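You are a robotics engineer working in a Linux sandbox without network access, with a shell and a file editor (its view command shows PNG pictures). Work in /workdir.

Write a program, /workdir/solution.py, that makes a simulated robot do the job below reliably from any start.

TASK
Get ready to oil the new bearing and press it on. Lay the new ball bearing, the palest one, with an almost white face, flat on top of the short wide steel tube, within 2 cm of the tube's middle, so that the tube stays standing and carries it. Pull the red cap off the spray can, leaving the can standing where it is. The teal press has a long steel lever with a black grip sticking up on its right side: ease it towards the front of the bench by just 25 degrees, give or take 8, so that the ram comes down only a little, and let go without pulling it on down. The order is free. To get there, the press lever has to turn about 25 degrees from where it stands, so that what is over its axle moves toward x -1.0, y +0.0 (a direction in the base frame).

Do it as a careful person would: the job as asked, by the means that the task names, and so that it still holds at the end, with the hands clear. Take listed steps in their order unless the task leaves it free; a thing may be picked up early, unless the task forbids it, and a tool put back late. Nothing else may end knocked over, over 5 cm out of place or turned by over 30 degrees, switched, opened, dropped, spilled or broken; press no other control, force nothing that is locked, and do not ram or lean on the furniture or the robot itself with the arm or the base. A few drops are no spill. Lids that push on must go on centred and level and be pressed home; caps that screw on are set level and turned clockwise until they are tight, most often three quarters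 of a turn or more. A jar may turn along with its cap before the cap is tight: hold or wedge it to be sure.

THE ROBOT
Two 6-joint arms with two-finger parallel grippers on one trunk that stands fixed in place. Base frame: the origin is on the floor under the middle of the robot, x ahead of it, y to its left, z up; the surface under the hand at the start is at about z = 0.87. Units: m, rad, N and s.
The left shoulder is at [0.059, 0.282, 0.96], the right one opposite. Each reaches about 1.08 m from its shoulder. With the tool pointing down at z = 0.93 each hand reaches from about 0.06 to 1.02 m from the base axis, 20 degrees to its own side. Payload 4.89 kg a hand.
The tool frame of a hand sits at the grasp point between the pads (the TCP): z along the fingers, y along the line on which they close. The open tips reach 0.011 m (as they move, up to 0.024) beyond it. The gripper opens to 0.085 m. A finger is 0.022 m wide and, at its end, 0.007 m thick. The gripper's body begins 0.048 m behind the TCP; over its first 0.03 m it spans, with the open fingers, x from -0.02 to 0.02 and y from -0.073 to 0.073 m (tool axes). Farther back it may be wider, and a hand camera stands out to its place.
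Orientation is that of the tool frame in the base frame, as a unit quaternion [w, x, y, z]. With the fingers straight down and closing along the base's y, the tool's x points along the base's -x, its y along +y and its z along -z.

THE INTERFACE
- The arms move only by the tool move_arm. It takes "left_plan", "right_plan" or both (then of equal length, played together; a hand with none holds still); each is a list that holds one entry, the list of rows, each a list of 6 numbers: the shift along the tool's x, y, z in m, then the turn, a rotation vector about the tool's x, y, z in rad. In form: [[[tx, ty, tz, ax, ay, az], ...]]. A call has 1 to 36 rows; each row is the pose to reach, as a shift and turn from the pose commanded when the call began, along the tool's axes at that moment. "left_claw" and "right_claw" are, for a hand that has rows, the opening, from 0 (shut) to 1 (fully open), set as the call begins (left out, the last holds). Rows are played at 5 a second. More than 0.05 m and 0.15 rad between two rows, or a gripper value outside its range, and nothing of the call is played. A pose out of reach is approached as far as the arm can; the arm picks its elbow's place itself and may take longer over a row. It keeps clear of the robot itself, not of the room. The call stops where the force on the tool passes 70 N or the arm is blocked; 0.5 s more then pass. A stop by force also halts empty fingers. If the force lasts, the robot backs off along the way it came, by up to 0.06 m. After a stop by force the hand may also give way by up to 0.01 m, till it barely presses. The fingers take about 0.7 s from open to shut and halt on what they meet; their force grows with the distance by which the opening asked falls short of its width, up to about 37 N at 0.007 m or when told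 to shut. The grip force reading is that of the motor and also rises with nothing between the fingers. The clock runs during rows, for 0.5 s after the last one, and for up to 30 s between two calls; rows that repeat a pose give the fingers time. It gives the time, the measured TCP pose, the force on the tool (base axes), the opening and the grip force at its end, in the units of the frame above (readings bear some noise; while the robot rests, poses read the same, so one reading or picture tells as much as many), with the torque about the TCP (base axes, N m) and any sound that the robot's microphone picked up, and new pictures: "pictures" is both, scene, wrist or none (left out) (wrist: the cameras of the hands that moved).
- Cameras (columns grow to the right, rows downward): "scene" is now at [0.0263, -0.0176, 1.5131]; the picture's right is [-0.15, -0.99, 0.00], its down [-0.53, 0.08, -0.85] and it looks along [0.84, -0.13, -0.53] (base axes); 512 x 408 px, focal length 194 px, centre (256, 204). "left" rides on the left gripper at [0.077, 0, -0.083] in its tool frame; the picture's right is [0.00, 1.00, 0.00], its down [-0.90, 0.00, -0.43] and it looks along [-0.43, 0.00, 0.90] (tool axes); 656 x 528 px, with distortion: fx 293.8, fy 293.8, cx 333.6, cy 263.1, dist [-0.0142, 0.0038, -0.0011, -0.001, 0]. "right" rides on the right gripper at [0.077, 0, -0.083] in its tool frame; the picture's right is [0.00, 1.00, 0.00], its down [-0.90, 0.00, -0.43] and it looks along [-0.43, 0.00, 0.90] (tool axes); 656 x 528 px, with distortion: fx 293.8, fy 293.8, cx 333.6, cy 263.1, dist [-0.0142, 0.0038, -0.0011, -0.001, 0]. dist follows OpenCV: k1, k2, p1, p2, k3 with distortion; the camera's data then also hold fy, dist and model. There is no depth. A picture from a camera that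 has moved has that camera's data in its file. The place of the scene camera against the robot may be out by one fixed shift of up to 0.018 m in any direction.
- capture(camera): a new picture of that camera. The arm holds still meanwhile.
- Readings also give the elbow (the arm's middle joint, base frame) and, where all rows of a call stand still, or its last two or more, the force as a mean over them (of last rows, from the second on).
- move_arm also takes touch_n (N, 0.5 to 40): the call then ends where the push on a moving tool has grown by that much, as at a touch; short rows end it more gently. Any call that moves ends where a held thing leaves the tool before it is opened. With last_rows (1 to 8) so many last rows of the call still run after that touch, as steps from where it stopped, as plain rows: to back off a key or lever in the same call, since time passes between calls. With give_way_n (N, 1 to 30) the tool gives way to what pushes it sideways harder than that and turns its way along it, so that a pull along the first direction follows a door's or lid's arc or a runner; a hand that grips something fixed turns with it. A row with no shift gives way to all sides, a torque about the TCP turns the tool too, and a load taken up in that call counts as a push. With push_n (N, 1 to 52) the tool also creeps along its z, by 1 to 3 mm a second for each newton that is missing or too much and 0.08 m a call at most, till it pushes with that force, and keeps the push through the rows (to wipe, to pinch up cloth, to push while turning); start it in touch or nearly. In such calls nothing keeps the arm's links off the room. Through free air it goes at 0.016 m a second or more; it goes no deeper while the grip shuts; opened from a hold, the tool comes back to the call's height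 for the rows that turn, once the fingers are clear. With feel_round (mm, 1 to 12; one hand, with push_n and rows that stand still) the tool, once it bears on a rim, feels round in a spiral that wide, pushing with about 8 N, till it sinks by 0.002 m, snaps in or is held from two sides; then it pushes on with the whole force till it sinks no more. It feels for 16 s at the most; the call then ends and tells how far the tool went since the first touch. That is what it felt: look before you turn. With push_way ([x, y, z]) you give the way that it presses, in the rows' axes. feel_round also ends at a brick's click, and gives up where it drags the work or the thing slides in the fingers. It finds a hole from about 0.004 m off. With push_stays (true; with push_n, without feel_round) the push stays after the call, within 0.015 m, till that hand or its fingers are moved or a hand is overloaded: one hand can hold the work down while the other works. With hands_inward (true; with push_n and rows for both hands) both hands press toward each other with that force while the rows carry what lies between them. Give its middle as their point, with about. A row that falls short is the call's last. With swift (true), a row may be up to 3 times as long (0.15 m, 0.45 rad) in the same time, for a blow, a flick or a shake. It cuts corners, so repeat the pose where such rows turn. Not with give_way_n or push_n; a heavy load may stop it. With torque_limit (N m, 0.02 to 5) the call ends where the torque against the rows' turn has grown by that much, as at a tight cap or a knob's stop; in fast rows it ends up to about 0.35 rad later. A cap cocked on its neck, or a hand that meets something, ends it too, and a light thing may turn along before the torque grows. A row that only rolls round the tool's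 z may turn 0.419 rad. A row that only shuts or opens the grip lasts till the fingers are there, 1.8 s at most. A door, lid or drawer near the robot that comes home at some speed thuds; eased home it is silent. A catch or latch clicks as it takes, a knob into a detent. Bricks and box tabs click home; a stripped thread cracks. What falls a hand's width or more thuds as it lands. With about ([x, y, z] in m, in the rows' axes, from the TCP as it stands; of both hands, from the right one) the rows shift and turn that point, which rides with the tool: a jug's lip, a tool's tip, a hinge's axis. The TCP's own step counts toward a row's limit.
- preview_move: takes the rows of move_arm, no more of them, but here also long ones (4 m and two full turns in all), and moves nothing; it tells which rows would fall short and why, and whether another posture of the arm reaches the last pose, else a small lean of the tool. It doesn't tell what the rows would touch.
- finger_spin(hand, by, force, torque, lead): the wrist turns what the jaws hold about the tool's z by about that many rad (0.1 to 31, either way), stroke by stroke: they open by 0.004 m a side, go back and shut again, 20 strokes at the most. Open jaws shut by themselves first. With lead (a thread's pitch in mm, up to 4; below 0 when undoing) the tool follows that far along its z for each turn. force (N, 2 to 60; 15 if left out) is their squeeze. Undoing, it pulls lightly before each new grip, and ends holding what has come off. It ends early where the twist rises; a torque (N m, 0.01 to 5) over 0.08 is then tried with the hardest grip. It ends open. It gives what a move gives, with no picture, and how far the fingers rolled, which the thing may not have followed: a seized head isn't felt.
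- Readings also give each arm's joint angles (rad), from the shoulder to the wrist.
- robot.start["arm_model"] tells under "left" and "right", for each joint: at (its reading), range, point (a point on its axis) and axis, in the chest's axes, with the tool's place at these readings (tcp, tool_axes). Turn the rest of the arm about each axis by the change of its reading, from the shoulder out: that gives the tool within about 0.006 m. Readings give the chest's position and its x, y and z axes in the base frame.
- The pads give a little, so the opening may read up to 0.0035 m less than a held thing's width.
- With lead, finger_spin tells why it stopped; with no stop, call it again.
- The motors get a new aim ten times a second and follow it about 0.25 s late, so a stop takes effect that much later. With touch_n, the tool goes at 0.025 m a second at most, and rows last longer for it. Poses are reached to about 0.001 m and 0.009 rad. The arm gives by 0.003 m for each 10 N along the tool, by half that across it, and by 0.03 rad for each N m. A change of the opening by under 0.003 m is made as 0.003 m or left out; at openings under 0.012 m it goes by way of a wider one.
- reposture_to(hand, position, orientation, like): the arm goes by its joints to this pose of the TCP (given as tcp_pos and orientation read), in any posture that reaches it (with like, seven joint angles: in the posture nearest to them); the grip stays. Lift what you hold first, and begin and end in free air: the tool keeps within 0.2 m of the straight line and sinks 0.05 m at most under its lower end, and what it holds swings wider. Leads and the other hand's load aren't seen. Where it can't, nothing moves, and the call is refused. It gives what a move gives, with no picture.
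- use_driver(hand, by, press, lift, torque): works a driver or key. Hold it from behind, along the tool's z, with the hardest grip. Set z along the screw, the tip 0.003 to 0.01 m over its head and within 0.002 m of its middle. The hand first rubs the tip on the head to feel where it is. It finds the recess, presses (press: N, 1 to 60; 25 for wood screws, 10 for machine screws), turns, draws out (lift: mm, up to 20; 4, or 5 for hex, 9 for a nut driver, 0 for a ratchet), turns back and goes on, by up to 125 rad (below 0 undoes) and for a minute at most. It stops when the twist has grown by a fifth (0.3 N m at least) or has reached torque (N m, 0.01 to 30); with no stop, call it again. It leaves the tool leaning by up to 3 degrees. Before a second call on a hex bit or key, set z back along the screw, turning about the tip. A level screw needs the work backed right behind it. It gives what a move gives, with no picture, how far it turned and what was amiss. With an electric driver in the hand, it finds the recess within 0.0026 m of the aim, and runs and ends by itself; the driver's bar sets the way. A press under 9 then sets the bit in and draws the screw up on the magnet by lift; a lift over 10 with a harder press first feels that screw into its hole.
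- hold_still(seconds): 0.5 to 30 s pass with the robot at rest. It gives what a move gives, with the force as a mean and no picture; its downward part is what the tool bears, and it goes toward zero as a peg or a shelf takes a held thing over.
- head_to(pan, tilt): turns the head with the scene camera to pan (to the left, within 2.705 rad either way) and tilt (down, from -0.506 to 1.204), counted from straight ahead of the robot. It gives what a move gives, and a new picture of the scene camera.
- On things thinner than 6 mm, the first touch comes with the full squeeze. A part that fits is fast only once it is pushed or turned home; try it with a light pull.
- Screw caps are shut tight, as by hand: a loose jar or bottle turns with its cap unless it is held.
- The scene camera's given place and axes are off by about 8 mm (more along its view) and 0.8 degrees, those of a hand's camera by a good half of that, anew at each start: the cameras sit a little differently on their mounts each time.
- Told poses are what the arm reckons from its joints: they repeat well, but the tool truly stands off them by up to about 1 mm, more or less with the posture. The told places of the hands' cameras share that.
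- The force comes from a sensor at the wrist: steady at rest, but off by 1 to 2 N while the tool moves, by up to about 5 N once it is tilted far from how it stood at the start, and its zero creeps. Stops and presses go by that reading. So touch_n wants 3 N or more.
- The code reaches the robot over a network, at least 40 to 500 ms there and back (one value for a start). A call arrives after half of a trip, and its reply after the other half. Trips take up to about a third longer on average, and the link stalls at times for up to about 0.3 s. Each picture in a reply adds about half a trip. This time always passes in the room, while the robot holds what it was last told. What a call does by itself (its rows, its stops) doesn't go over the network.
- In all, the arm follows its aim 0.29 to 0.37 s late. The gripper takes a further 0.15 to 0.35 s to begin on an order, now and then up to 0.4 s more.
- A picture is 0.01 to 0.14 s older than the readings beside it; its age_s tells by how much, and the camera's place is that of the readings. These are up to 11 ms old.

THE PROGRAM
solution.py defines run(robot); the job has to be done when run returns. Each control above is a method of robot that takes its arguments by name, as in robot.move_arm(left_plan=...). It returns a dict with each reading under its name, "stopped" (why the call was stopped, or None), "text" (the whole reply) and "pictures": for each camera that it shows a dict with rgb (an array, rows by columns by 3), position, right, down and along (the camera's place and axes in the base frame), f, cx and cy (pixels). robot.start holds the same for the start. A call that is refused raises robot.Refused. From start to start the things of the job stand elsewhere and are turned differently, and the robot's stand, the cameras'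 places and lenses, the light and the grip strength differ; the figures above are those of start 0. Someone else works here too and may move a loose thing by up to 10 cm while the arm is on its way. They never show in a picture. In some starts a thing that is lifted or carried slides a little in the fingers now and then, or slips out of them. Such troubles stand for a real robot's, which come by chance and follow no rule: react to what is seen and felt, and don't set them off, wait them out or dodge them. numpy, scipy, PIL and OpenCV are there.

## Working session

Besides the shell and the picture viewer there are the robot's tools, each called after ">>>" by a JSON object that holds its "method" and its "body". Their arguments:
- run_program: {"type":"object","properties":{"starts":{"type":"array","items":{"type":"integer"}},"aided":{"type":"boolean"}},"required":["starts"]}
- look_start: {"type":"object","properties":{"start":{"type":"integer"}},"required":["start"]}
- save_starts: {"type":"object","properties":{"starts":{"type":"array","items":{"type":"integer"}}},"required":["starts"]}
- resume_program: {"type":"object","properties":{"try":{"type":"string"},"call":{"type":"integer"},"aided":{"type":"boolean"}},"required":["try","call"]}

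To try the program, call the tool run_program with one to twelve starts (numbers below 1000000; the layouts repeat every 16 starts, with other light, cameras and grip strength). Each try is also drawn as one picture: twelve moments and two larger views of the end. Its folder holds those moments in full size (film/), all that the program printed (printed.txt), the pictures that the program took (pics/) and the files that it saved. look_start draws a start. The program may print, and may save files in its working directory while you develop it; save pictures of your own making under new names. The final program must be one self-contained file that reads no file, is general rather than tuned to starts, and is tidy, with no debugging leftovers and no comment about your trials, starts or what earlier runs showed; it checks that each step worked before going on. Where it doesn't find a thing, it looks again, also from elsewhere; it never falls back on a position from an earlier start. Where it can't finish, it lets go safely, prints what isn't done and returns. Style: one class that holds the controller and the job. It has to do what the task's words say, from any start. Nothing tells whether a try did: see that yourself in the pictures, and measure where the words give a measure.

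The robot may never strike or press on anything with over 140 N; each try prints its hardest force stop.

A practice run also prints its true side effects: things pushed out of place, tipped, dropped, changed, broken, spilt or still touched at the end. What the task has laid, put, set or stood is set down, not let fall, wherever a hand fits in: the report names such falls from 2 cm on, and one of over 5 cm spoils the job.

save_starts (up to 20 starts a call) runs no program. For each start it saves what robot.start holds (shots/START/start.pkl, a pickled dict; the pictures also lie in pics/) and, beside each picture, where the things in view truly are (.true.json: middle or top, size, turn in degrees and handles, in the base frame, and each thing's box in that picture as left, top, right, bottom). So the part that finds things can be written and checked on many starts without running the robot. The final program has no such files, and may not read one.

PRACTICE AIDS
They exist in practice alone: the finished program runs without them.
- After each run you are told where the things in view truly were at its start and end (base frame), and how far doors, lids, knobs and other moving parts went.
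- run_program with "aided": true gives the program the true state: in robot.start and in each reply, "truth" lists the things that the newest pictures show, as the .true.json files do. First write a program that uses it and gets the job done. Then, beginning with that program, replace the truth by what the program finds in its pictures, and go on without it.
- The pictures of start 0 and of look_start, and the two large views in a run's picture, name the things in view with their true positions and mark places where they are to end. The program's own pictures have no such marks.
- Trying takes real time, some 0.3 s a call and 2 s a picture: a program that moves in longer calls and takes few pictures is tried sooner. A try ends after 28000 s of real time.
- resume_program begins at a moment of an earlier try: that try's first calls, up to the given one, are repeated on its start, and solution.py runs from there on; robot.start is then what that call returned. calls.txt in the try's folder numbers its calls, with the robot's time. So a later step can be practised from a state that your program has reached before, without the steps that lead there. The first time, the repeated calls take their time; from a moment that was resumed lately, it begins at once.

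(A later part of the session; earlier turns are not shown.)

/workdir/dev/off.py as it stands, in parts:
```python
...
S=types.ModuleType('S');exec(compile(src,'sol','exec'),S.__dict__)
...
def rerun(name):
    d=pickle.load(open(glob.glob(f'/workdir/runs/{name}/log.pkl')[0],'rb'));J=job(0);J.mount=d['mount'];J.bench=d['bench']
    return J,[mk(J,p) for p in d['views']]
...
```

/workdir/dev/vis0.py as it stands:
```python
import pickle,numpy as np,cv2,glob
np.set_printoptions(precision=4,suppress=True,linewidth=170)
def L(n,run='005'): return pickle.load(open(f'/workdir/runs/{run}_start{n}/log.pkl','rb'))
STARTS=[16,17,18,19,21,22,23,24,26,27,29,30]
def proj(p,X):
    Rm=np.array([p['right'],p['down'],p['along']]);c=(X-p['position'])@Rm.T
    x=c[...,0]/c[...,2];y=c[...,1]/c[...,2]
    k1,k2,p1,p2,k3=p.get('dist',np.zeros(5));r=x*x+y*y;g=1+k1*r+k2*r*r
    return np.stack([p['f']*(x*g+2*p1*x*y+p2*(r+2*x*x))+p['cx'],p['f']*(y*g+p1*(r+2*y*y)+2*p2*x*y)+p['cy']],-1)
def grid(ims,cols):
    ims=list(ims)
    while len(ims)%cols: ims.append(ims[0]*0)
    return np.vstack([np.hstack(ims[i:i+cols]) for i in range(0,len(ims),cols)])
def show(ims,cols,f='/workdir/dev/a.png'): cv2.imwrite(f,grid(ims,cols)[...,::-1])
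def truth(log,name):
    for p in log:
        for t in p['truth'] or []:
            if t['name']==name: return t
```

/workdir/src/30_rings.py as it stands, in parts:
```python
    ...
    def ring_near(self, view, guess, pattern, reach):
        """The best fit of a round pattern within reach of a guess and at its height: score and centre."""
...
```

>>> {"method": "run_program", "body": {"starts": [47,48,49,50,51,52,53,54,55,56,58,62]}}

```text
start 47: the program ran to its end; ended at 225 s after 102 calls; force stops 0; side effects: none; picture: runs/008_start47/film.png
truly, at the start (base frame, m): new bearing middle [0.637, 0.37, 0.882], turned -120.0 degrees; wide drift tube middle [0.412, -0.139, 0.89], turned -136.0 degrees; penetrating oil can middle [0.359, 0.066, 0.951], turned 67.0 degrees; press lever middle [0.925, -0.428, 1.402], turned to 0.0 degrees (shut 0.0, open 190.0); lid middle [0.359, 0.066, 1.023], turned 67.0 degrees; press ram middle [0.83, -0.37, 1.325], slid to 0.0 (shut 0.0, open 0.112); narrow drift tube middle [0.63, -0.2, 0.9], turned -90.0 degrees; safety goggles middle [0.371, -0.324, 0.907], turned -78.0 degrees; long bolt middle [0.658, 0.244, 0.884], turned 131.0 degrees; grub screw middle [0.635, 0.211, 0.879], turned 131.0 degrees; inner ring middle [0.637, 0.37, 0.882], turned to 0.0 degrees (shut 0.0, open 360.0); pulley screw middle [0.664, 0.201, 0.885], turned -90.0 degrees; long bolt middle [0.665, 0.233, 0.882], turned 13.0 degrees; rubber foot middle [0.635, 0.179, 0.882], turned -90.0 degrees; belt pulley middle [0.664, 0.201, 0.884], turned -90.0 degrees; long bolt middle [0.685, 0.249, 0.884], turned -3.0 degrees
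truly, at the end (base frame, m): new bearing middle [0.412, -0.14, 0.915], turned -120.0 degrees; wide drift tube middle [0.412, -0.139, 0.89], turned -136.0 degrees; penetrating oil can middle [0.358, 0.066, 0.951], turned 67.0 degrees; press lever middle [0.866, -0.428, 1.41], turned to 24.0 degrees (shut 0.0, open 190.0); rubber mallet middle [0.54, -0.42, 0.899], turned -82.0 degrees; safety goggles middle [0.371, -0.324, 0.907], turned -78.0 degrees; motor end shield middle [0.701, 0.502, 0.916], turned -49.0 degrees; old bearing middle [0.688, 0.457, 0.882], turned -70.0 degrees; steel parts dish middle [0.7, -0.57, 0.891], turned -90.0 degrees; press ram middle [0.83, -0.37, 1.311], slid to 0.0138 (shut 0.0, open 0.112)
truly, parts that move: press lever turns from 0 (shut) to 190 (open) degrees: 0 at the start, 0 to 24 on the way, 24 at the end; press ram slides from 0 (shut) to 112 (open) mm: 0 at the start, 0 to 13.8 on the way, 13.8 at the end; inner ring turns from 0 (shut) to 360 (open) degrees: 0 at the start, 0 to 0 on the way, 0 at the end; inner ring turns from 0 (shut) to 360 (open) degrees: 0 at the start, 0 to 0 on the way, 0 at the end; inner ring turns from 0 (shut) to 360 (open) degrees: 0 at the start, 0 to 0 on the way, 0 at the end
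All three steps are done.

start 48: the program ran to its end; ended at 266 s after 119 calls; force stops 0; side effects: none; picture: runs/008_start48/film.png
truly, at the start (base frame, m): new bearing middle [0.637, 0.37, 0.882], turned -120.0 degrees; wide drift tube middle [0.367, 0.001, 0.89], turned 18.0 degrees; penetrating oil can middle [0.512, 0.111, 0.951], turned 146.0 degrees; press lever middle [0.925, -0.428, 1.402], turned to 0.0 degrees (shut 0.0, open 190.0); lid middle [0.512, 0.111, 1.023], turned 146.0 degrees; press ram middle [0.83, -0.37, 1.325], slid to 0.0 (shut 0.0, open 0.112); narrow drift tube middle [0.63, -0.2, 0.9], turned -90.0 degrees; safety goggles middle [0.371, -0.324, 0.907], turned -78.0 degrees; long bolt middle [0.658, 0.244, 0.884], turned 131.0 degrees; grub screw middle [0.635, 0.211, 0.879], turned 131.0 degrees; inner ring middle [0.637, 0.37, 0.882], turned to 0.0 degrees (shut 0.0, open 360.0); pulley screw middle [0.664, 0.201, 0.885], turned -90.0 degrees; long bolt middle [0.665, 0.233, 0.882], turned 13.0 degrees; rubber foot middle [0.635, 0.179, 0.882], turned -90.0 degrees; belt pulley middle [0.664, 0.201, 0.884], turned -90.0 degrees; long bolt middle [0.685, 0.249, 0.884], turned -3.0 degrees
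truly, at the end (base frame, m): new bearing middle [0.367, 0.001, 0.915], turned -120.0 degrees; wide drift tube middle [0.367, 0.001, 0.89], turned 18.0 degrees; penetrating oil can middle [0.513, 0.11, 0.951], turned 147.0 degrees; press lever middle [0.866, -0.428, 1.41], turned to 23.8 degrees (shut 0.0, open 190.0); rubber mallet middle [0.54, -0.42, 0.899], turned -82.0 degrees; safety goggles middle [0.371, -0.324, 0.907], turned -78.0 degrees; motor end shield middle [0.701, 0.502, 0.916], turned -49.0 degrees; old bearing middle [0.688, 0.457, 0.882], turned -70.0 degrees; steel parts dish middle [0.7, -0.57, 0.891], turned -90.0 degrees; press ram middle [0.83, -0.37, 1.311], slid to 0.0137 (shut 0.0, open 0.112)
truly, parts that move: press lever turns from 0 (shut) to 190 (open) degrees: 0 at the start, 0 to 23.8 on the way, 23.8 at the end; press ram slides from 0 (shut) to 112 (open) mm: 0 at the start, 0 to 13.7 on the way, 13.7 at the end; inner ring turns from 0 (shut) to 360 (open) degrees: 0 at the start, 0 to 0 on the way, -0 at the end; inner ring turns from 0 (shut) to 360 (open) degrees: 0 at the start, 0 to 0 on the way, 0 at the end; inner ring turns from 0 (shut) to 360 (open) degrees: 0 at the start, 0 to 0 on the way, 0 at the end
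At 110 s: what the right hand carried has slipped out.
All three steps are done.

start 49: the program ran to its end; ended at 214 s after 102 calls; force stops 0; side effects: none; picture: runs/008_start49/film.png
truly, at the start (base frame, m): new bearing middle [0.587, 0.42, 0.882], turned -120.0 degrees; wide drift tube middle [0.292, -0.06, 0.89], turned -175.0 degrees; penetrating oil can middle [0.348, 0.095, 0.951], turned 58.0 degrees; press lever middle [0.875, -0.378, 1.402], turned to 0.0 degrees (shut 0.0, open 190.0); press ram middle [0.78, -0.32, 1.325], slid to 0.0 (shut 0.0, open 0.112); lid middle [0.348, 0.095, 1.023], turned 58.0 degrees; pulley screw middle [0.614, 0.251, 0.885], turned -90.0 degrees; long bolt middle [0.608, 0.294, 0.884], turned 131.0 degrees; rubber foot middle [0.585, 0.229, 0.882], turned -90.0 degrees; narrow drift tube middle [0.58, -0.15, 0.9], turned -90.0 degrees; belt pulley middle [0.614, 0.251, 0.884], turned -90.0 degrees; long bolt middle [0.615, 0.283, 0.882], turned 13.0 degrees; long bolt middle [0.616, 0.274, 0.88], turned 147.0 degrees; long bolt middle [0.635, 0.299, 0.884], turned -3.0 degrees; short screw middle [0.631, 0.264, 0.881], turned 75.0 degrees; short driver bit middle [0.647, 0.242, 0.886], turned 61.0 degrees
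truly, at the end (base frame, m): new bearing middle [0.292, -0.06, 0.915], turned -90.0 degrees; wide drift tube middle [0.292, -0.06, 0.89], turned -175.0 degrees; penetrating oil can middle [0.348, 0.095, 0.951], turned 58.0 degrees; press lever middle [0.816, -0.378, 1.41], turned to 23.9 degrees (shut 0.0, open 190.0); rubber mallet middle [0.49, -0.37, 0.899], turned -82.0 degrees; motor end shield middle [0.651, 0.552, 0.916], turned -49.0 degrees; old bearing middle [0.638, 0.507, 0.882], turned -70.0 degrees; steel parts dish middle [0.65, -0.52, 0.891], turned -90.0 degrees; safety goggles middle [0.32, -0.27, 0.907], turned -80.0 degrees; press ram middle [0.78, -0.32, 1.311], slid to 0.0138 (shut 0.0, open 0.112)
truly, parts that move: press lever turns from 0 (shut) to 190 (open) degrees: 0 at the start, 0 to 23.9 on the way, 23.9 at the end; press ram slides from 0 (shut) to 112 (open) mm: 0 at the start, 0 to 13.8 on the way, 13.8 at the end; inner ring turns from 0 (shut) to 360 (open) degrees: 0 at the start, 0 to 0 on the way, -0 at the end; inner ring turns from 0 (shut) to 360 (open) degrees: 0 at the start, 0 to 0 on the way, 0 at the end; inner ring turns from 0 (shut) to 360 (open) degrees: 0 at the start, 0 to 0 on the way, 0 at the end
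All three steps are done.

start 50: the program ran to its end; ended at 236 s after 102 calls; force stops 0; side effects: none; picture: runs/008_start50/film.png
truly, at the start (base frame, m): new bearing middle [0.587, 0.37, 0.882], turned -120.0 degrees; wide drift tube middle [0.357, 0.034, 0.89], turned -10.0 degrees; penetrating oil can middle [0.393, -0.043, 0.951], turned 66.0 degrees; press lever middle [0.875, -0.428, 1.402], turned to 0.0 degrees (shut 0.0, open 190.0); press ram middle [0.78, -0.37, 1.325], slid to 0.0 (shut 0.0, open 0.112); lid middle [0.393, -0.043, 1.023], turned 66.0 degrees; narrow drift tube middle [0.58, -0.2, 0.9], turned -90.0 degrees; long bolt middle [0.608, 0.244, 0.884], turned 131.0 degrees; pulley screw middle [0.614, 0.201, 0.885], turned -90.0 degrees; grub screw middle [0.585, 0.211, 0.879], turned 131.0 degrees; long bolt middle [0.615, 0.233, 0.882], turned 13.0 degrees; inner ring middle [0.587, 0.37, 0.882], turned to 0.0 degrees (shut 0.0, open 360.0); long bolt middle [0.635, 0.249, 0.884], turned -3.0 degrees; belt pulley middle [0.614, 0.201, 0.884], turned -90.0 degrees; rubber foot middle [0.585, 0.179, 0.882], turned -90.0 degrees; long bolt middle [0.616, 0.224, 0.88], turned 147.0 degrees
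truly, at the end (base frame, m): new bearing middle [0.357, 0.033, 0.915], turned -164.0 degrees; wide drift tube middle [0.357, 0.034, 0.89], turned -10.0 degrees; penetrating oil can middle [0.391, -0.042, 0.951], turned 65.0 degrees; press lever middle [0.816, -0.428, 1.41], turned to 23.9 degrees (shut 0.0, open 190.0); rubber mallet middle [0.49, -0.42, 0.899], turned -82.0 degrees; safety goggles middle [0.327, -0.321, 0.907], turned -79.0 degrees; motor end shield middle [0.651, 0.502, 0.916], turned -49.0 degrees; press ram middle [0.78, -0.37, 1.311], slid to 0.0138 (shut 0.0, open 0.112); old bearing middle [0.638, 0.457, 0.882], turned -70.0 degrees; steel parts dish middle [0.65, -0.57, 0.891], turned -90.0 degrees
truly, parts that move: press lever turns from 0 (shut) to 190 (open) degrees: 0 at the start, 0 to 23.9 on the way, 23.9 at the end; press ram slides from 0 (shut) to 112 (open) mm: 0 at the start, 0 to 13.8 on the way, 13.8 at the end; inner ring turns from 0 (shut) to 360 (open) degrees: 0 at the start, 0 to 0 on the way, -0 at the end; inner ring turns from 0 (shut) to 360 (open) degrees: 0 at the start, 0 to 0 on the way, 0 at the end; inner ring turns from 0 (shut) to 360 (open) degrees: 0 at the start, 0 to 0 on the way, 0 at the end
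All three steps are done.

start 51: the program ran to its end; ended at 218 s after 102 calls; force stops 0; side effects: none; picture: runs/008_start51/film.png
truly, at the start (base frame, m): new bearing middle [0.587, 0.42, 0.882], turned -120.0 degrees; wide drift tube middle [0.28, -0.008, 0.89], turned 141.0 degrees; penetrating oil can middle [0.448, 0.006, 0.951], turned -50.0 degrees; press lever middle [0.875, -0.378, 1.402], turned to 0.0 degrees (shut 0.0, open 190.0); press ram middle [0.78, -0.32, 1.325], slid to 0.0 (shut 0.0, open 0.112); lid middle [0.448, 0.006, 1.023], turned -50.0 degrees; pulley screw middle [0.614, 0.251, 0.885], turned -90.0 degrees; long bolt middle [0.608, 0.294, 0.884], turned 131.0 degrees; rubber foot middle [0.585, 0.229, 0.882], turned -90.0 degrees; belt pulley middle [0.614, 0.251, 0.884], turned -90.0 degrees; long bolt middle [0.615, 0.283, 0.882], turned 13.0 degrees; narrow drift tube middle [0.58, -0.15, 0.9], turned -90.0 degrees; long bolt middle [0.616, 0.274, 0.88], turned 147.0 degrees; long bolt middle [0.635, 0.299, 0.884], turned -3.0 degrees; short screw middle [0.631, 0.264, 0.881], turned 75.0 degrees; short driver bit middle [0.647, 0.242, 0.886], turned 61.0 degrees
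truly, at the end (base frame, m): new bearing middle [0.279, -0.008, 0.915], turned -150.0 degrees; wide drift tube middle [0.28, -0.008, 0.89], turned 141.0 degrees; penetrating oil can middle [0.448, 0.006, 0.951], turned -50.0 degrees; press lever middle [0.816, -0.378, 1.41], turned to 24.1 degrees (shut 0.0, open 190.0); rubber mallet middle [0.49, -0.37, 0.899], turned -82.0 degrees; motor end shield middle [0.651, 0.552, 0.916], turned -49.0 degrees; old bearing middle [0.638, 0.507, 0.882], turned -70.0 degrees; steel parts dish middle [0.65, -0.52, 0.891], turned -90.0 degrees; safety goggles middle [0.32, -0.27, 0.907], turned -80.0 degrees; press ram middle [0.78, -0.32, 1.311], slid to 0.0139 (shut 0.0, open 0.112); long bolt middle [0.615, 0.283, 0.882], turned 13.0 degrees; grub screw middle [0.585, 0.261, 0.879], turned 131.0 degrees
truly, parts that move: press lever turns from 0 (shut) to 190 (open) degrees: 0 at the start, 0 to 24.1 on the way, 24.1 at the end; press ram slides from 0 (shut) to 112 (open) mm: 0 at the start, 0 to 13.9 on the way, 13.9 at the end; inner ring turns from 0 (shut) to 360 (open) degrees: 0 at the start, 0 to 0 on the way, 0 at the end; inner ring turns from 0 (shut) to 360 (open) degrees: 0 at the start, 0 to 0 on the way, 0 at the end; inner ring turns from 0 (shut) to 360 (open) degrees: 0 at the start, 0 to 0 on the way, 0 at the end
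All three steps are done.

start 52: the program ran to its end; ended at 251 s after 102 calls; force stops 0; side effects: none; picture: runs/008_start52/film.png
truly, at the start (base frame, m): new bearing middle [0.587, 0.37, 0.882], turned -120.0 degrees; wide drift tube middle [0.283, -0.072, 0.89], turned -50.0 degrees; penetrating oil can middle [0.438, 0.111, 0.951], turned 81.0 degrees; press lever middle [0.875, -0.428, 1.402], turned to 0.0 degrees (shut 0.0, open 190.0); lid middle [0.438, 0.111, 1.023], turned 81.0 degrees; press ram middle [0.78, -0.37, 1.325], slid to 0.0 (shut 0.0, open 0.112); narrow drift tube middle [0.58, -0.2, 0.9], turned -90.0 degrees; long bolt middle [0.608, 0.244, 0.884], turned 131.0 degrees; pulley screw middle [0.614, 0.201, 0.885], turned -90.0 degrees; grub screw middle [0.585, 0.211, 0.879], turned 131.0 degrees; long bolt middle [0.615, 0.233, 0.882], turned 13.0 degrees; inner ring middle [0.587, 0.37, 0.882], turned to 0.0 degrees (shut 0.0, open 360.0); long bolt middle [0.635, 0.249, 0.884], turned -3.0 degrees; belt pulley middle [0.614, 0.201, 0.884], turned -90.0 degrees; rubber foot middle [0.585, 0.179, 0.882], turned -90.0 degrees; long bolt middle [0.616, 0.224, 0.88], turned 147.0 degrees
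truly, at the end (base frame, m): new bearing middle [0.282, -0.073, 0.915], turned -120.0 degrees; wide drift tube middle [0.283, -0.072, 0.89], turned -50.0 degrees; penetrating oil can middle [0.438, 0.111, 0.951], turned 81.0 degrees; press lever middle [0.817, -0.428, 1.41], turned to 23.8 degrees (shut 0.0, open 190.0); rubber mallet middle [0.49, -0.42, 0.899], turned -82.0 degrees; safety goggles middle [0.327, -0.321, 0.907], turned -79.0 degrees; motor end shield middle [0.651, 0.502, 0.916], turned -49.0 degrees; press ram middle [0.78, -0.37, 1.311], slid to 0.0137 (shut 0.0, open 0.112); old bearing middle [0.638, 0.457, 0.882], turned -70.0 degrees; steel parts dish middle [0.65, -0.57, 0.891], turned -90.0 degrees
truly, parts that move: press lever turns from 0 (shut) to 190 (open) degrees: 0 at the start, 0 to 23.8 on the way, 23.8 at the end; press ram slides from 0 (shut) to 112 (open) mm: 0 at the start, 0 to 13.7 on the way, 13.7 at the end; inner ring turns from 0 (shut) to 360 (open) degrees: 0 at the start, 0 to 0 on the way, -0 at the end; inner ring turns from 0 (shut) to 360 (open) degrees: 0 at the start, 0 to 0 on the way, 0 at the end; inner ring turns from 0 (shut) to 360 (open) degrees: 0 at the start, 0 to 0 on the way, 0 at the end
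All three steps are done.

start 53: the program ran to its end; ended at 249 s after 102 calls; force stops 0; side effects: none; picture: runs/008_start53/film.png
truly, at the start (base frame, m): new bearing middle [0.587, 0.37, 0.882], turned -120.0 degrees; wide drift tube middle [0.438, 0.0, 0.89], turned -163.0 degrees; penetrating oil can middle [0.268, -0.03, 0.951], turned 178.0 degrees; press lever middle [0.875, -0.428, 1.402], turned to 0.0 degrees (shut 0.0, open 190.0); press ram middle [0.78, -0.37, 1.325], slid to 0.0 (shut 0.0, open 0.112); narrow drift tube middle [0.58, -0.2, 0.9], turned -90.0 degrees; long bolt middle [0.608, 0.244, 0.884], turned 131.0 degrees; pulley screw middle [0.614, 0.201, 0.885], turned -90.0 degrees; grub screw middle [0.585, 0.211, 0.879], turned 131.0 degrees; long bolt middle [0.615, 0.233, 0.882], turned 13.0 degrees; inner ring middle [0.587, 0.37, 0.882], turned to 0.0 degrees (shut 0.0, open 360.0); long bolt middle [0.635, 0.249, 0.884], turned -3.0 degrees; belt pulley middle [0.614, 0.201, 0.884], turned -90.0 degrees; rubber foot middle [0.585, 0.179, 0.882], turned -90.0 degrees; long bolt middle [0.616, 0.224, 0.88], turned 147.0 degrees; short screw middle [0.631, 0.214, 0.881], turned 75.0 degrees
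truly, at the end (base frame, m): new bearing middle [0.437, -0.002, 0.915], turned -120.0 degrees; wide drift tube middle [0.438, 0.0, 0.89], turned -163.0 degrees; penetrating oil can middle [0.268, -0.03, 0.951], turned 178.0 degrees; press lever middle [0.816, -0.428, 1.41], turned to 23.9 degrees (shut 0.0, open 190.0); rubber mallet middle [0.49, -0.42, 0.899], turned -82.0 degrees; safety goggles middle [0.327, -0.321, 0.907], turned -79.0 degrees; motor end shield middle [0.651, 0.502, 0.916], turned -49.0 degrees; press ram middle [0.78, -0.37, 1.311], slid to 0.0138 (shut 0.0, open 0.112); old bearing middle [0.638, 0.457, 0.882], turned -70.0 degrees; steel parts dish middle [0.65, -0.57, 0.891], turned -90.0 degrees
truly, parts that move: press lever turns from 0 (shut) to 190 (open) degrees: 0 at the start, 0 to 23.9 on the way, 23.9 at the end; press ram slides from 0 (shut) to 112 (open) mm: 0 at the start, 0 to 13.8 on the way, 13.8 at the end; inner ring turns from 0 (shut) to 360 (open) degrees: 0 at the start, -0.4 to 0 on the way, -0.4 at the end; inner ring turns from 0 (shut) to 360 (open) degrees: 0 at the start, 0 to 0 on the way, 0 at the end; inner ring turns from 0 (shut) to 360 (open) degrees: 0 at the start, 0 to 0 on the way, 0 at the end
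All three steps are done.

start 54: the program ran to its end; ended at 232 s after 102 calls; force stops 0; side effects: none; picture: runs/008_start54/film.png
truly, at the start (base frame, m): new bearing middle [0.637, 0.37, 0.882], turned -120.0 degrees; wide drift tube middle [0.468, -0.143, 0.89], turned -27.0 degrees; penetrating oil can middle [0.475, 0.064, 0.951], turned -29.0 degrees; press lever middle [0.925, -0.428, 1.402], turned to 0.0 degrees (shut 0.0, open 190.0); lid middle [0.475, 0.064, 1.023], turned -29.0 degrees; press ram middle [0.83, -0.37, 1.325], slid to 0.0 (shut 0.0, open 0.112); narrow drift tube middle [0.63, -0.2, 0.9], turned -90.0 degrees; safety goggles middle [0.371, -0.324, 0.907], turned -78.0 degrees; long bolt middle [0.658, 0.244, 0.884], turned 131.0 degrees; grub screw middle [0.635, 0.211, 0.879], turned 131.0 degrees; inner ring middle [0.637, 0.37, 0.882], turned to 0.0 degrees (shut 0.0, open 360.0); pulley screw middle [0.664, 0.201, 0.885], turned -90.0 degrees; long bolt middle [0.665, 0.233, 0.882], turned 13.0 degrees; rubber foot middle [0.635, 0.179, 0.882], turned -90.0 degrees; belt pulley middle [0.664, 0.201, 0.884], turned -90.0 degrees; long bolt middle [0.685, 0.249, 0.884], turned -3.0 degrees
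truly, at the end (base frame, m): new bearing middle [0.468, -0.143, 0.915], turned -75.0 degrees; wide drift tube middle [0.468, -0.143, 0.89], turned -27.0 degrees; penetrating oil can middle [0.475, 0.064, 0.951], turned -30.0 degrees; press lever middle [0.866, -0.428, 1.41], turned to 24.0 degrees (shut 0.0, open 190.0); rubber mallet middle [0.54, -0.42, 0.899], turned -82.0 degrees; safety goggles middle [0.371, -0.324, 0.907], turned -78.0 degrees; motor end shield middle [0.701, 0.502, 0.916], turned -49.0 degrees; old bearing middle [0.688, 0.457, 0.882], turned -70.0 degrees; steel parts dish middle [0.7, -0.57, 0.891], turned -90.0 degrees; press ram middle [0.83, -0.37, 1.311], slid to 0.0138 (shut 0.0, open 0.112)
truly, parts that move: press lever turns from 0 (shut) to 190 (open) degrees: 0 at the start, 0 to 24 on the way, 24 at the end; press ram slides from 0 (shut) to 112 (open) mm: 0 at the start, 0 to 13.8 on the way, 13.8 at the end; inner ring turns from 0 (shut) to 360 (open) degrees: 0 at the start, 0 to 0 on the way, -0 at the end; inner ring turns from 0 (shut) to 360 (open) degrees: 0 at the start, 0 to 0 on the way, 0 at the end; inner ring turns from 0 (shut) to 360 (open) degrees: 0 at the start, 0 to 0 on the way, 0 at the end
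All three steps are done.

start 55: the program ran to its end; ended at 232 s after 102 calls; force stops 0; side effects: none; picture: runs/008_start55/film.png
truly, at the start (base frame, m): new bearing middle [0.587, 0.37, 0.882], turned -120.0 degrees; wide drift tube middle [0.255, -0.097, 0.89], turned 138.0 degrees; penetrating oil can middle [0.437, -0.063, 0.951], turned 15.0 degrees; press lever middle [0.875, -0.428, 1.402], turned to 0.0 degrees (shut 0.0, open 190.0); press ram middle [0.78, -0.37, 1.325], slid to 0.0 (shut 0.0, open 0.112); lid middle [0.437, -0.063, 1.023], turned 15.0 degrees; narrow drift tube middle [0.58, -0.2, 0.9], turned -90.0 degrees; long bolt middle [0.608, 0.244, 0.884], turned 131.0 degrees; pulley screw middle [0.614, 0.201, 0.885], turned -90.0 degrees; grub screw middle [0.585, 0.211, 0.879], turned 131.0 degrees; long bolt middle [0.615, 0.233, 0.882], turned 13.0 degrees; inner ring middle [0.587, 0.37, 0.882], turned to 0.0 degrees (shut 0.0, open 360.0); long bolt middle [0.635, 0.249, 0.884], turned -3.0 degrees; belt pulley middle [0.614, 0.201, 0.884], turned -90.0 degrees; rubber foot middle [0.585, 0.179, 0.882], turned -90.0 degrees; long bolt middle [0.616, 0.224, 0.88], turned 147.0 degrees
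truly, at the end (base frame, m): new bearing middle [0.254, -0.096, 0.915], turned -150.0 degrees; wide drift tube middle [0.255, -0.097, 0.89], turned 138.0 degrees; penetrating oil can middle [0.436, -0.063, 0.951], turned 14.0 degrees; press lever middle [0.817, -0.428, 1.41], turned to 23.7 degrees (shut 0.0, open 190.0); rubber mallet middle [0.49, -0.42, 0.899], turned -82.0 degrees; safety goggles middle [0.327, -0.321, 0.907], turned -79.0 degrees; motor end shield middle [0.651, 0.502, 0.916], turned -49.0 degrees; press ram middle [0.78, -0.37, 1.311], slid to 0.0137 (shut 0.0, open 0.112); old bearing middle [0.638, 0.457, 0.882], turned -70.0 degrees; steel parts dish middle [0.65, -0.57, 0.891], turned -90.0 degrees
truly, parts that move: press lever turns from 0 (shut) to 190 (open) degrees: 0 at the start, 0 to 23.7 on the way, 23.7 at the end; press ram slides from 0 (shut) to 112 (open) mm: 0 at the start, 0 to 13.7 on the way, 13.7 at the end; inner ring turns from 0 (shut) to 360 (open) degrees: 0 at the start, 0 to 0 on the way, -0 at the end; inner ring turns from 0 (shut) to 360 (open) degrees: 0 at the start, 0 to 0 on the way, 0 at the end; inner ring turns from 0 (shut) to 360 (open) degrees: 0 at the start, 0 to 0 on the way, 0 at the end
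All three steps are done.

start 56: the program ran to its end; ended at 250 s after 103 calls; force stops 0; side effects: none; picture: runs/008_start56/film.png
truly, at the start (base frame, m): new bearing middle [0.587, 0.42, 0.882], turned -120.0 degrees; wide drift tube middle [0.47, -0.042, 0.89], turned 92.0 degrees; penetrating oil can middle [0.374, -0.033, 0.951], turned 32.0 degrees; press lever middle [0.875, -0.378, 1.402], turned to 0.0 degrees (shut 0.0, open 190.0); press ram middle [0.78, -0.32, 1.325], slid to 0.0 (shut 0.0, open 0.112); lid middle [0.374, -0.033, 1.023], turned 32.0 degrees; pulley screw middle [0.614, 0.251, 0.885], turned -90.0 degrees; long bolt middle [0.608, 0.294, 0.884], turned 131.0 degrees; rubber foot middle [0.585, 0.229, 0.882], turned -90.0 degrees; belt pulley middle [0.614, 0.251, 0.884], turned -90.0 degrees; long bolt middle [0.615, 0.283, 0.882], turned 13.0 degrees; narrow drift tube middle [0.58, -0.15, 0.9], turned -90.0 degrees; long bolt middle [0.616, 0.274, 0.88], turned 147.0 degrees; long bolt middle [0.635, 0.299, 0.884], turned -3.0 degrees; short screw middle [0.631, 0.264, 0.881], turned 75.0 degrees; short driver bit middle [0.647, 0.242, 0.886], turned 61.0 degrees
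truly, at the end (base frame, m): new bearing middle [0.469, -0.042, 0.915], turned 60.0 degrees; wide drift tube middle [0.47, -0.042, 0.89], turned 92.0 degrees; penetrating oil can middle [0.374, -0.033, 0.951], turned 32.0 degrees; press lever middle [0.816, -0.378, 1.41], turned to 24.0 degrees (shut 0.0, open 190.0); rubber mallet middle [0.49, -0.37, 0.899], turned -82.0 degrees; motor end shield middle [0.651, 0.552, 0.916], turned -49.0 degrees; old bearing middle [0.638, 0.507, 0.882], turned -70.0 degrees; steel parts dish middle [0.65, -0.52, 0.891], turned -90.0 degrees; safety goggles middle [0.32, -0.27, 0.907], turned -80.0 degrees; press ram middle [0.78, -0.32, 1.311], slid to 0.0138 (shut 0.0, open 0.112); long bolt middle [0.608, 0.294, 0.884], turned 131.0 degrees; long bolt middle [0.635, 0.299, 0.884], turned -3.0 degrees; long bolt middle [0.615, 0.283, 0.882], turned 13.0 degrees; grub screw middle [0.585, 0.261, 0.879], turned 131.0 degrees
truly, parts that move: press lever turns from 0 (shut) to 190 (open) degrees: 0 at the start, 0 to 24 on the way, 24 at the end; press ram slides from 0 (shut) to 112 (open) mm: 0 at the start, 0 to 13.8 on the way, 13.8 at the end; inner ring turns from 0 (shut) to 360 (open) degrees: 0 at the start, 0 to 0 on the way, -0 at the end; inner ring turns from 0 (shut) to 360 (open) degrees: 0 at the start, 0 to 0 on the way, 0 at the end; inner ring turns from 0 (shut) to 360 (open) degrees: 0 at the start, 0 to 0 on the way, 0 at the end
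All three steps are done.

start 58: the program ran to its end; ended at 265 s after 129 calls; force stops 0; side effects: none; picture: runs/008_start58/film.png
truly, at the start (base frame, m): new bearing middle [0.587, 0.37, 0.882], turned -120.0 degrees; wide drift tube middle [0.314, -0.036, 0.89], turned 34.0 degrees; penetrating oil can middle [0.361, 0.056, 0.951], turned -173.0 degrees; press lever middle [0.875, -0.428, 1.402], turned to 0.0 degrees (shut 0.0, open 190.0); press ram middle [0.78, -0.37, 1.325], slid to 0.0 (shut 0.0, open 0.112); lid middle [0.361, 0.056, 1.023], turned -173.0 degrees; narrow drift tube middle [0.58, -0.2, 0.9], turned -90.0 degrees; long bolt middle [0.608, 0.244, 0.884], turned 131.0 degrees; pulley screw middle [0.614, 0.201, 0.885], turned -90.0 degrees; grub screw middle [0.585, 0.211, 0.879], turned 131.0 degrees; long bolt middle [0.615, 0.233, 0.882], turned 13.0 degrees; inner ring middle [0.587, 0.37, 0.882], turned to 0.0 degrees (shut 0.0, open 360.0); long bolt middle [0.635, 0.249, 0.884], turned -3.0 degrees; belt pulley middle [0.614, 0.201, 0.884], turned -90.0 degrees; rubber foot middle [0.585, 0.179, 0.882], turned -90.0 degrees; long bolt middle [0.616, 0.224, 0.88], turned 147.0 degrees
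truly, at the end (base frame, m): new bearing middle [0.314, -0.036, 0.915], turned 14.0 degrees; wide drift tube middle [0.314, -0.036, 0.89], turned 34.0 degrees; penetrating oil can middle [0.361, 0.056, 0.951], turned -173.0 degrees; press lever middle [0.816, -0.428, 1.41], turned to 23.9 degrees (shut 0.0, open 190.0); rubber mallet middle [0.49, -0.42, 0.899], turned -82.0 degrees; safety goggles middle [0.327, -0.321, 0.907], turned -79.0 degrees; motor end shield middle [0.651, 0.502, 0.916], turned -49.0 degrees; press ram middle [0.78, -0.37, 1.311], slid to 0.0138 (shut 0.0, open 0.112); old bearing middle [0.638, 0.457, 0.882], turned -70.0 degrees; steel parts dish middle [0.65, -0.57, 0.891], turned -90.0 degrees
truly, parts that move: press lever turns from 0 (shut) to 190 (open) degrees: 0 at the start, 0 to 23.9 on the way, 23.9 at the end; press ram slides from 0 (shut) to 112 (open) mm: 0 at the start, 0 to 13.8 on the way, 13.8 at the end; inner ring turns from 0 (shut) to 360 (open) degrees: 0 at the start, 0 to 0 on the way, 0 at the end; inner ring turns from 0 (shut) to 360 (open) degrees: 0 at the start, 0 to 0 on the way, 0 at the end; inner ring turns from 0 (shut) to 360 (open) degrees: 0 at the start, 0 to 0 on the way, 0 at the end
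At 184 s: the bearing does not lie level in the fingers.
All three steps are done.

start 62: the program ran to its end; ended at 263 s after 102 calls; force stops 0; side effects: none; picture: runs/008_start62/film.png
truly, at the start (base frame, m): new bearing middle [0.587, 0.32, 0.882], turned -120.0 degrees; wide drift tube middle [0.447, -0.169, 0.89], turned -75.0 degrees; penetrating oil can middle [0.435, -0.082, 0.951], turned 46.0 degrees; press lever middle [0.875, -0.478, 1.402], turned to 0.0 degrees (shut 0.0, open 190.0); lid middle [0.435, -0.082, 1.023], turned 46.0 degrees; narrow drift tube middle [0.58, -0.25, 0.9], turned -90.0 degrees; inner ring middle [0.587, 0.32, 0.882], turned to 0.0 degrees (shut 0.0, open 360.0); long bolt middle [0.608, 0.194, 0.884], turned 131.0 degrees; long bolt middle [0.635, 0.199, 0.884], turned -3.0 degrees; long bolt middle [0.615, 0.183, 0.882], turned 13.0 degrees; grub screw middle [0.585, 0.161, 0.879], turned 131.0 degrees; pulley screw middle [0.614, 0.151, 0.885], turned -90.0 degrees; long bolt middle [0.616, 0.174, 0.88], turned 147.0 degrees; belt pulley middle [0.614, 0.151, 0.884], turned -90.0 degrees; rubber foot middle [0.585, 0.129, 0.882], turned -90.0 degrees; short screw middle [0.631, 0.164, 0.881], turned 75.0 degrees
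truly, at the end (base frame, m): new bearing middle [0.446, -0.17, 0.915], turned -75.0 degrees; wide drift tube middle [0.447, -0.169, 0.89], turned -75.0 degrees; penetrating oil can middle [0.437, -0.083, 0.951], turned 47.0 degrees; press lever middle [0.817, -0.478, 1.41], turned to 23.7 degrees (shut 0.0, open 190.0); rubber mallet middle [0.49, -0.47, 0.899], turned -82.0 degrees; safety goggles middle [0.331, -0.376, 0.907], turned -80.0 degrees; press ram middle [0.78, -0.42, 1.311], slid to 0.0137 (shut 0.0, open 0.112); motor end shield middle [0.651, 0.452, 0.916], turned -49.0 degrees; old bearing middle [0.638, 0.407, 0.882], turned -70.0 degrees; steel parts dish middle [0.65, -0.62, 0.891], turned -90.0 degrees; narrow drift tube middle [0.58, -0.25, 0.9], turned -90.0 degrees
truly, parts that move: press lever turns from 0 (shut) to 190 (open) degrees: 0 at the start, 0 to 23.7 on the way, 23.7 at the end; inner ring turns from 0 (shut) to 360 (open) degrees: 0 at the start, -0.2 to 0 on the way, -0.2 at the end; inner ring turns from 0 (shut) to 360 (open) degrees: 0 at the start, 0 to 0 on the way, 0 at the end; inner ring turns from 0 (shut) to 360 (open) degrees: 0 at the start, 0 to 0 on the way, 0 at the end; press ram slides from 0 (shut) to 112 (open) mm: 0 at the start, 0 to 13.7 on the way, 13.7 at the end
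All three steps are done.
```

```bash
cd /workdir && grep -v "TEXT\|^   view" runs/008_start48/log.txt | sed -n 8,62p | cut -c1-210; echo; grep -v "TEXT\|^   view" runs/008_start58/log.txt | grep -A24 -m1 -B3 way_to_tube | cut -c1-200
```

```text
10.6 calibrate [[view1 view3 view5 view7] [ 0.56 -0.04]] -> 0.8780
16.0 r n15  [0.4205, -0.5193, 1.2223] F [0.1, 0.0, -0.2] [0.2, 0.8, 0.9] gap 0.0851 0.0  
19.6 l n13  [0.42, 0.5008, 1.2204] F [0.1, 0.1, -0.4] [0.6, 0.3, 0.1] gap 0.0851 0.1  
23.0 r n13  [0.3755, -0.1036, 1.2073] F [-0.3, 0.1, 0.1] [-0.2, 0.7, 0.8] gap 0.0851 0.1  
26.5 r n11  [0.477, -0.0398, 1.2121] F [-0.3, -0.1, -0.4] [0.1, 0.5, 1.1] gap 0.0851 0.0  
29.9 r n11  [0.3763, 0.0233, 1.2071] F [-0.1, 0.0, -0.3] [-0.3, 0.1, 0.2] gap 0.0851 0.0  
29.9 rings [[view8 view9 view10] [ 0.42   -0.04    0.9586] 0.3500 0.9141 tube] -> [[[ 0.3677 -0.0003  0.9107] 0.9424]]
29.9 rings [[view8 view9 view10] [ 0.42   -0.04    0.9586] 0.3000 1.0501 cap] -> []
36.5 r n18  [0.2955, 0.0176, 1.2074] F [0.0, -0.1, -0.2] [0.4, 0.5, 0.7] gap 0.0851 0.1  
39.9 r n11  [0.3982, 0.079, 1.2113] F [-0.1, 0.1, 0.0] [-0.2, 0.3, 0.9] gap 0.0851 0.2  
43.4 r n11  [0.2955, 0.1437, 1.208] F [-0.2, 0.0, -0.3] [0.2, 0.4, 0.6] gap 0.0851 0.0  
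43.4 rings [[view11 view12 view13] [0.34   0.08   0.9586] 0.3500 0.9141 tube] -> [[[ 0.3675 -0.0006  0.9114] 0.9274]]
43.4 rings [[view11 view12 view13] [0.34   0.08   0.9586] 0.3000 1.0501 cap] -> []
50.2 r n18  [0.2952, -0.2231, 1.2071] F [-0.2, 0.1, -0.1] [0.2, 0.7, 0.9] gap 0.0851 0.0  
53.6 r n11  [0.3975, -0.1602, 1.2129] F [0.3, 0.0, 0.1] [0.1, 0.1, 1.5] gap 0.0851 0.1  
57.1 r n11  [0.2954, -0.097, 1.2069] F [-0.2, 0.1, -0.1] [0.3, 0.4, 1.0] gap 0.0851 0.0  
57.1 rings [[view14 view15 view16] [ 0.34   -0.16    0.9586] 0.3500 0.9141 tube] -> [[[ 0.3679 -0.0005  0.9109] 0.9301]]
57.1 rings [[view14 view15 view16] [ 0.34   -0.16    0.9586] 0.3000 1.0501 cap] -> []
63.6 r n18  [0.4759, -0.1032, 1.2075] F [0.1, -0.4, -0.1] [-0.1, 0.8, 0.9] gap 0.0851 0.0  
67.1 r n11  [0.5777, -0.0397, 1.2121] F [0.2, 0.0, 0.1] [0.4, 0.3, 1.0] gap 0.0851 0.0  
70.5 r n11  [0.4757, 0.0224, 1.2081] F [0.2, -0.4, 0.3] [0.4, -0.2, 0.5] gap 0.0851 0.1  
70.5 rings [[view17 view18 view19] [ 0.52   -0.04    0.9586] 0.3500 0.9141 tube] -> [[[0.3678 0.0002 0.9104] 0.9072]]
70.5 rings [[view17 view18 view19] [ 0.52   -0.04    0.9586] 0.3000 1.0501 cap] -> [[[0.5146 0.1094 1.0432] 0.9166]]
70.5 cap_is_off [] -> False
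77.6 r n20  [0.5147, 0.1098, 1.1428] F [0.2, 0.0, 0.1] [0.2, 0.0, 0.6] gap 0.0851 0.0  
77.6 confirm [view20 cap [0.5146 0.1094 1.0432] 0.0300] -> [0.5131 0.11   1.0432]
83.1 l n21  [0.5747, 0.2788, 1.1183] F [1.0, 0.4, -1.3] [0.2, 0.5, 0.6] gap 0.0851 0.0  
83.1 confirm [view21 cap [0.5131 0.11   1.0432] 0.0300] -> [0.5132 0.11   1.0432]
85.6 l n6  [0.5541, 0.2229, 0.9898] F [0.9, 0.3, -1.0] [-0.2, 0.8, 0.1] gap 0.0851 0.1  
85.6 confirm [view22 cap [0.5132 0.11   1.0432] 0.0100] -> [0.513  0.1101 1.0432]
87.7 l n4  [0.5372, 0.1758, 0.9589] F [1.1, 0.4, -0.8] [-0.1, 0.6, 0.8] gap 0.0851 0.1  
87.7 confirm [view23 cap [0.513  0.1101 1.0432] 0.0100] -> [0.5131 0.1103 1.0432]
91.9 l n4 {'touch_n': 5} [0.5148, 0.1151, 0.9586] F [1.0, 0.3, -1.2] [0.2, 0.4, 0.6] gap 0.0851 0.0  
94.0 l n1 {'left_claw': 0.0} [0.5147, 0.1153, 0.9588] F [1.2, 1.1, -1.0] [0.0, 0.3, 0.5] gap 0.0657 32.7  
94.0 confirm [view24 cap [0.5131 0.1103 1.0432] 0.0100] -> [0.5144 0.1097 1.0432]
94.0 hold_can [] -> -110
94.0 way_for_cap [[ 0.5144  0.1097  1.0252 70.      0.    ] arr(441, 441, 3) arr(441, 441) arr(441, 441)] -> [[ 0.5144  0.1097  1.0802 70.      0.    ] [ 0.5911  0.011   1.0802 70.      0.    ] [ 0.6196 -0.0256
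96.1 r n4  [0.5143, 0.1098, 1.075] F [0.9, 0.6, -1.4] [0.1, 0.0, 0.6] gap 0.0851 0.0  
99.3 r n4 {'touch_n': 5} [0.5144, 0.1099, 1.0256] F [0.8, 0.9, -0.4] [0.4, 0.4, 0.8] gap 0.0851 0.1  
101.6 r n1 {'right_claw': 0.0} [0.5141, 0.1098, 1.0261] F [3.7, -0.5, -0.8] [-2.0, 2.0, 0.7] gap 0.0653 32.6  
104.6 r n11  [0.5152, 0.1097, 1.0428] F [0.9, 0.6, -0.9] [0.3, 0.0, 0.3] gap 0.0653 32.3  ['heard: pop']
108.4 r n20  [0.6105, -0.0148, 0.972] F [1.2, 0.0, -0.9] [0.4, 0.1, 0.7] gap 0.0099 1.6 stopped in row 16 (right hand): the held thing left the tool; the commanded pose is now the measured one ['heard: thud']
109.6 l n6 {'touch_n': 3} [0.5147, 0.1154, 0.9588] F [1.0, 0.0, -0.8] [0.5, 0.2, 0.3] gap 0.0657 33.1 stopped in row 2 (left hand): the force on the tool changed by as much as was asked; the commanded pose now 
114.5 r n20  [0.42, -0.5203, 1.2202] F [0.9, 1.3, -1.1] [-0.4, 0.4, 0.3] gap 0.0 26.7  
116.5 r n1 {'right_claw': 1.0} [0.4204, -0.5205, 1.22] F [1.4, 0.1, -1.0] [-0.3, 0.6, -0.3] gap 0.0848 0.1  
118.0 l n1 {'left_claw': 0.996470588235294} [0.5146, 0.1153, 0.9588] F [1.4, 0.4, -1.1] [-0.3, 0.3, 0.1] gap 0.0848 0.0  
124.0 l n26  [0.4196, 0.5001, 1.2201] F [0.1, -0.5, 0.1] [0.2, 0.4, 0.0] gap 0.0848 0.0  
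128.3 r n17  [0.47, 0.047, 1.2081] F [-0.1, -0.2, 0.0] [0.5, 0.0, 0.7] gap 0.0848 0.1  
131.1 r n11  [0.5425, 0.0907, 1.21] F [0.2, 0.3, 0.3] [0.3, 0.2, 0.8] gap 0.0848 0.1  
134.9 r n13  [0.4693, 0.1722, 1.2066] F [0.3, 0.2, 0.0] [0.5, -0.2, 0.2] gap 0.0848 0.1  
134.9 rings [[view25 view26 view27] [0.5144 0.1097 0.9586] 0.3500 0.9141 tube] -> [[[0.3677 0.0002 0.9108] 0.8999]]
134.9 rings [[view25 view26 view27] [0.5144 0.1097 0.9586] 0.3000 1.0501 cap] -> []
134.9 rings [[view25 view26 view27] [0.5144 0.1097 0.9586] 0.3500 0.9201 cap] -> [[[ 0.6031 -0.0071  0.923 ] 0.9515]]
134.9 cap_is_off [] -> True
142.6 r n18  [0.4181, -0.5196, 1.2209] F [-0.2, -0.2, 0.2] [-0.5, 0.4, 1.3] gap 0.0848 0.0  

173.5 l n9 {'touch_n': 4} [0.5874, 0.3688, 0.897] F [-0.6, -0.1, 1.0] [0.2, 0.5, 0.6] gap 0.0548 0.0 stopped in row 9 (left hand): the force on the tool changed by as much as was asked; the commanded 
174.6 l n2  [0.5873, 0.3685, 0.9003] F [-0.2, -0.4, -0.1] [0.4, 0.5, 0.7] gap 0.0548 0.0  
176.8 l n1 {'left_claw': 0.0} [0.5873, 0.3685, 0.9005] F [0.0, -0.3, 0.1] [0.4, 0.3, 0.5] gap 0.0348 21.7  
176.8 way_to_tube [<function BenchJob.room.<locals>.at at 0x7f867e5694e0>] -> [[ 0.5873  0.3685  0.9655 14.9318 -0.3407] [ 0.49   -0.0674  0.9655 90.      0.    ] [ 0.3883 -0.0374  0.9655 90.      0. 
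184.2 l n28  [0.3893, -0.0377, 0.9648] F [0.7, -0.3, 0.3] [-0.4, 0.0, -0.3] gap 0.0348 22.5  
184.2 bearing_in_hand [view33] RAISED RuntimeError('the bearing does not lie level in the fingers')
189.9 l n28 {'touch_n': 3} [0.3894, -0.0383, 0.9008] F [-0.1, -1.1, 0.4] [-0.3, 0.0, -0.3] gap 0.0348 21.7 stopped in row 24 (left hand): the force on the tool changed by as much as was asked; the com
191.2 l n1 {'left_claw': 0.6329411764705882} [0.3894, -0.0383, 0.9008] F [-0.4, -1.1, 0.2] [-0.4, -0.1, -0.5] gap 0.054 0.1  
196.3 l n22  [0.4172, 0.4993, 1.222] F [0.4, -1.3, 0.4] [0.4, 1.1, -0.8] gap 0.054 0.1  
197.7 l n1 {'left_claw': 1.0} [0.4172, 0.4994, 1.2219] F [0.6, -1.4, 0.6] [0.3, 1.0, -0.7] gap 0.0852 0.1  
202.0 l n18  [0.2686, -0.1006, 1.1584] F [0.0, 0.1, 0.9] [-0.3, 0.7, -0.2] gap 0.0848 0.0  
205.1 l n11  [0.3706, -0.0371, 1.1643] F [-1.2, -1.3, 1.2] [-0.3, 1.3, 0.0] gap 0.0848 0.0  
208.1 l n11  [0.2694, 0.0252, 1.1593] F [1.2, -0.9, -0.5] [-0.4, 1.3, 0.4] gap 0.0848 0.1  
208.1 rings [[view34 view35 view36] [ 0.3133 -0.0374  0.9105] 0.0600 0.9215 bearing] -> []
208.1 rings [[view34 view35 view36] [ 0.3133 -0.0374  0.9107] 0.3500 0.9142 tube] -> [[[ 0.3134 -0.0374  0.9106] 0.9116]]
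208.1 bearing_is_laid [] -> False
213.8 l n18  [0.3447, -0.1005, 1.1189] F [0.1, -0.3, 0.2] [-0.5, 0.8, -0.2] gap 0.0848 0.1  
216.8 l n11  [0.4467, -0.0382, 1.1244] F [-0.5, -1.4, 0.8] [-0.7, 0.0, 0.1] gap 0.0848 0.1  
219.9 l n11  [0.3452, 0.0257, 1.1204] F [0.9, -0.6, -0.3] [0.1, 0.2, -0.2] gap 0.0852 0.0  
219.9 rings [[view37 view38 view39] [ 0.3893 -0.0377  0.8707] 0.2500 0.8852 bearing] -> [[[ 0.3894 -0.0391  0.88  ] 0.8889]]
219.9 paleness [[view37 view38 view39] [ 0.3894 -0.0391  0.88  ]] -> [5.0502 4.8025 4.8396]
219.9 find_new_bearing [] -> [ 0.3894 -0.0391  0.88  ]
223.3 l n4 {'left_claw': 0.6470588235294117} [0.3892, -0.0394, 1.1202] F [0.3, -0.1, 0.7] [-0.2, 0.2, 0.7] gap 0.0552 0.0  
225.2 l n6  [0.3892, -0.0391, 0.97] F [-0.1, 0.2, 0.4] [-0.3, 0.3, 0.6] gap 0.0548 0.2  
225.2 confirm [view40 bearing [ 0.3894 -0.0391  0.88  ] 0.0200] -> [ 0.3895 -0.0394  0.88  ]
226.9 l n4  [0.3894, -0.0395, 0.915] F [-0.4, -0.3, 0.6] [-0.2, 0.5, 0.7] gap 0.0548 0.2  
226.9 confirm [view41 bearing [ 0.3895 -0.0394  0.88  ] 0.0080] -> [ 0.3899 -0.0397  0.88  ]
228.2 l n2  [0.3894, -0.0395, 0.9079] F [0.0, -0.3, 0.9] [-0.4, 0.4, 0.6] gap 0.0548 0.1  
```

```bash
cd /workdir/dev && cat > u1.py <<'E'
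from off import *
J,V=rerun('008_start48');J2,V2=rerun('008_start58')
def im(v):
    a=np.uint8(v.rgb).copy();a[v.free==0]=a[v.free==0]//2+np.uint8([0,60,0]);return a
for n in range(8,20): print(n,J.ring_near(V[n],np.array([.512,.111,1.046]),S.CAP,.02))
v=V2[33];print([round(float(J2.ring_near(v,v.tool[0]-d*S.UP,S.BEARING,.01)[0]),2) for d in np.arange(.006,.03,.002)])
show([cv2.resize(im(V[n]),None,fx=.6,fy=.6) for n in (8,9,10,11,12,13)],3)
show([im(V2[33])[150:450,150:520].repeat(2,0).repeat(2,1)],1,'b.png')
E
python u1.py
```

```text
8 (np.float32(0.5910896), array([0.51  , 0.1054, 1.046 ]))
9 (np.float32(-1.0), array([0.4926, 0.1067, 1.046 ]))
10 (np.float32(0.89072615), array([0.5112, 0.1098, 1.046 ]))
11 (np.float32(-1.0), array([0.4926, 0.1067, 1.046 ]))
12 (np.float32(0.68395466), array([0.5116, 0.1091, 1.046 ]))
13 (np.float32(-1.0), array([0.4926, 0.1067, 1.046 ]))
14 (np.float32(0.60578966), array([0.5098, 0.1045, 1.046 ]))
15 (np.float32(-1.0), array([0.4926, 0.1067, 1.046 ]))
16 (np.float32(-1.0), array([0.4926, 0.1067, 1.046 ]))
17 (np.float32(0.6926474), array([0.5157, 0.104 , 1.046 ]))
18 (np.float32(0.97113335), array([0.5131, 0.1089, 1.046 ]))
19 (np.float32(0.8769829), array([0.5116, 0.1102, 1.046 ]))
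[0.38, 0.39, 0.41, 0.42, 0.44, 0.45, 0.44, 0.43, 0.45, 0.48, 0.49, 0.49]
```

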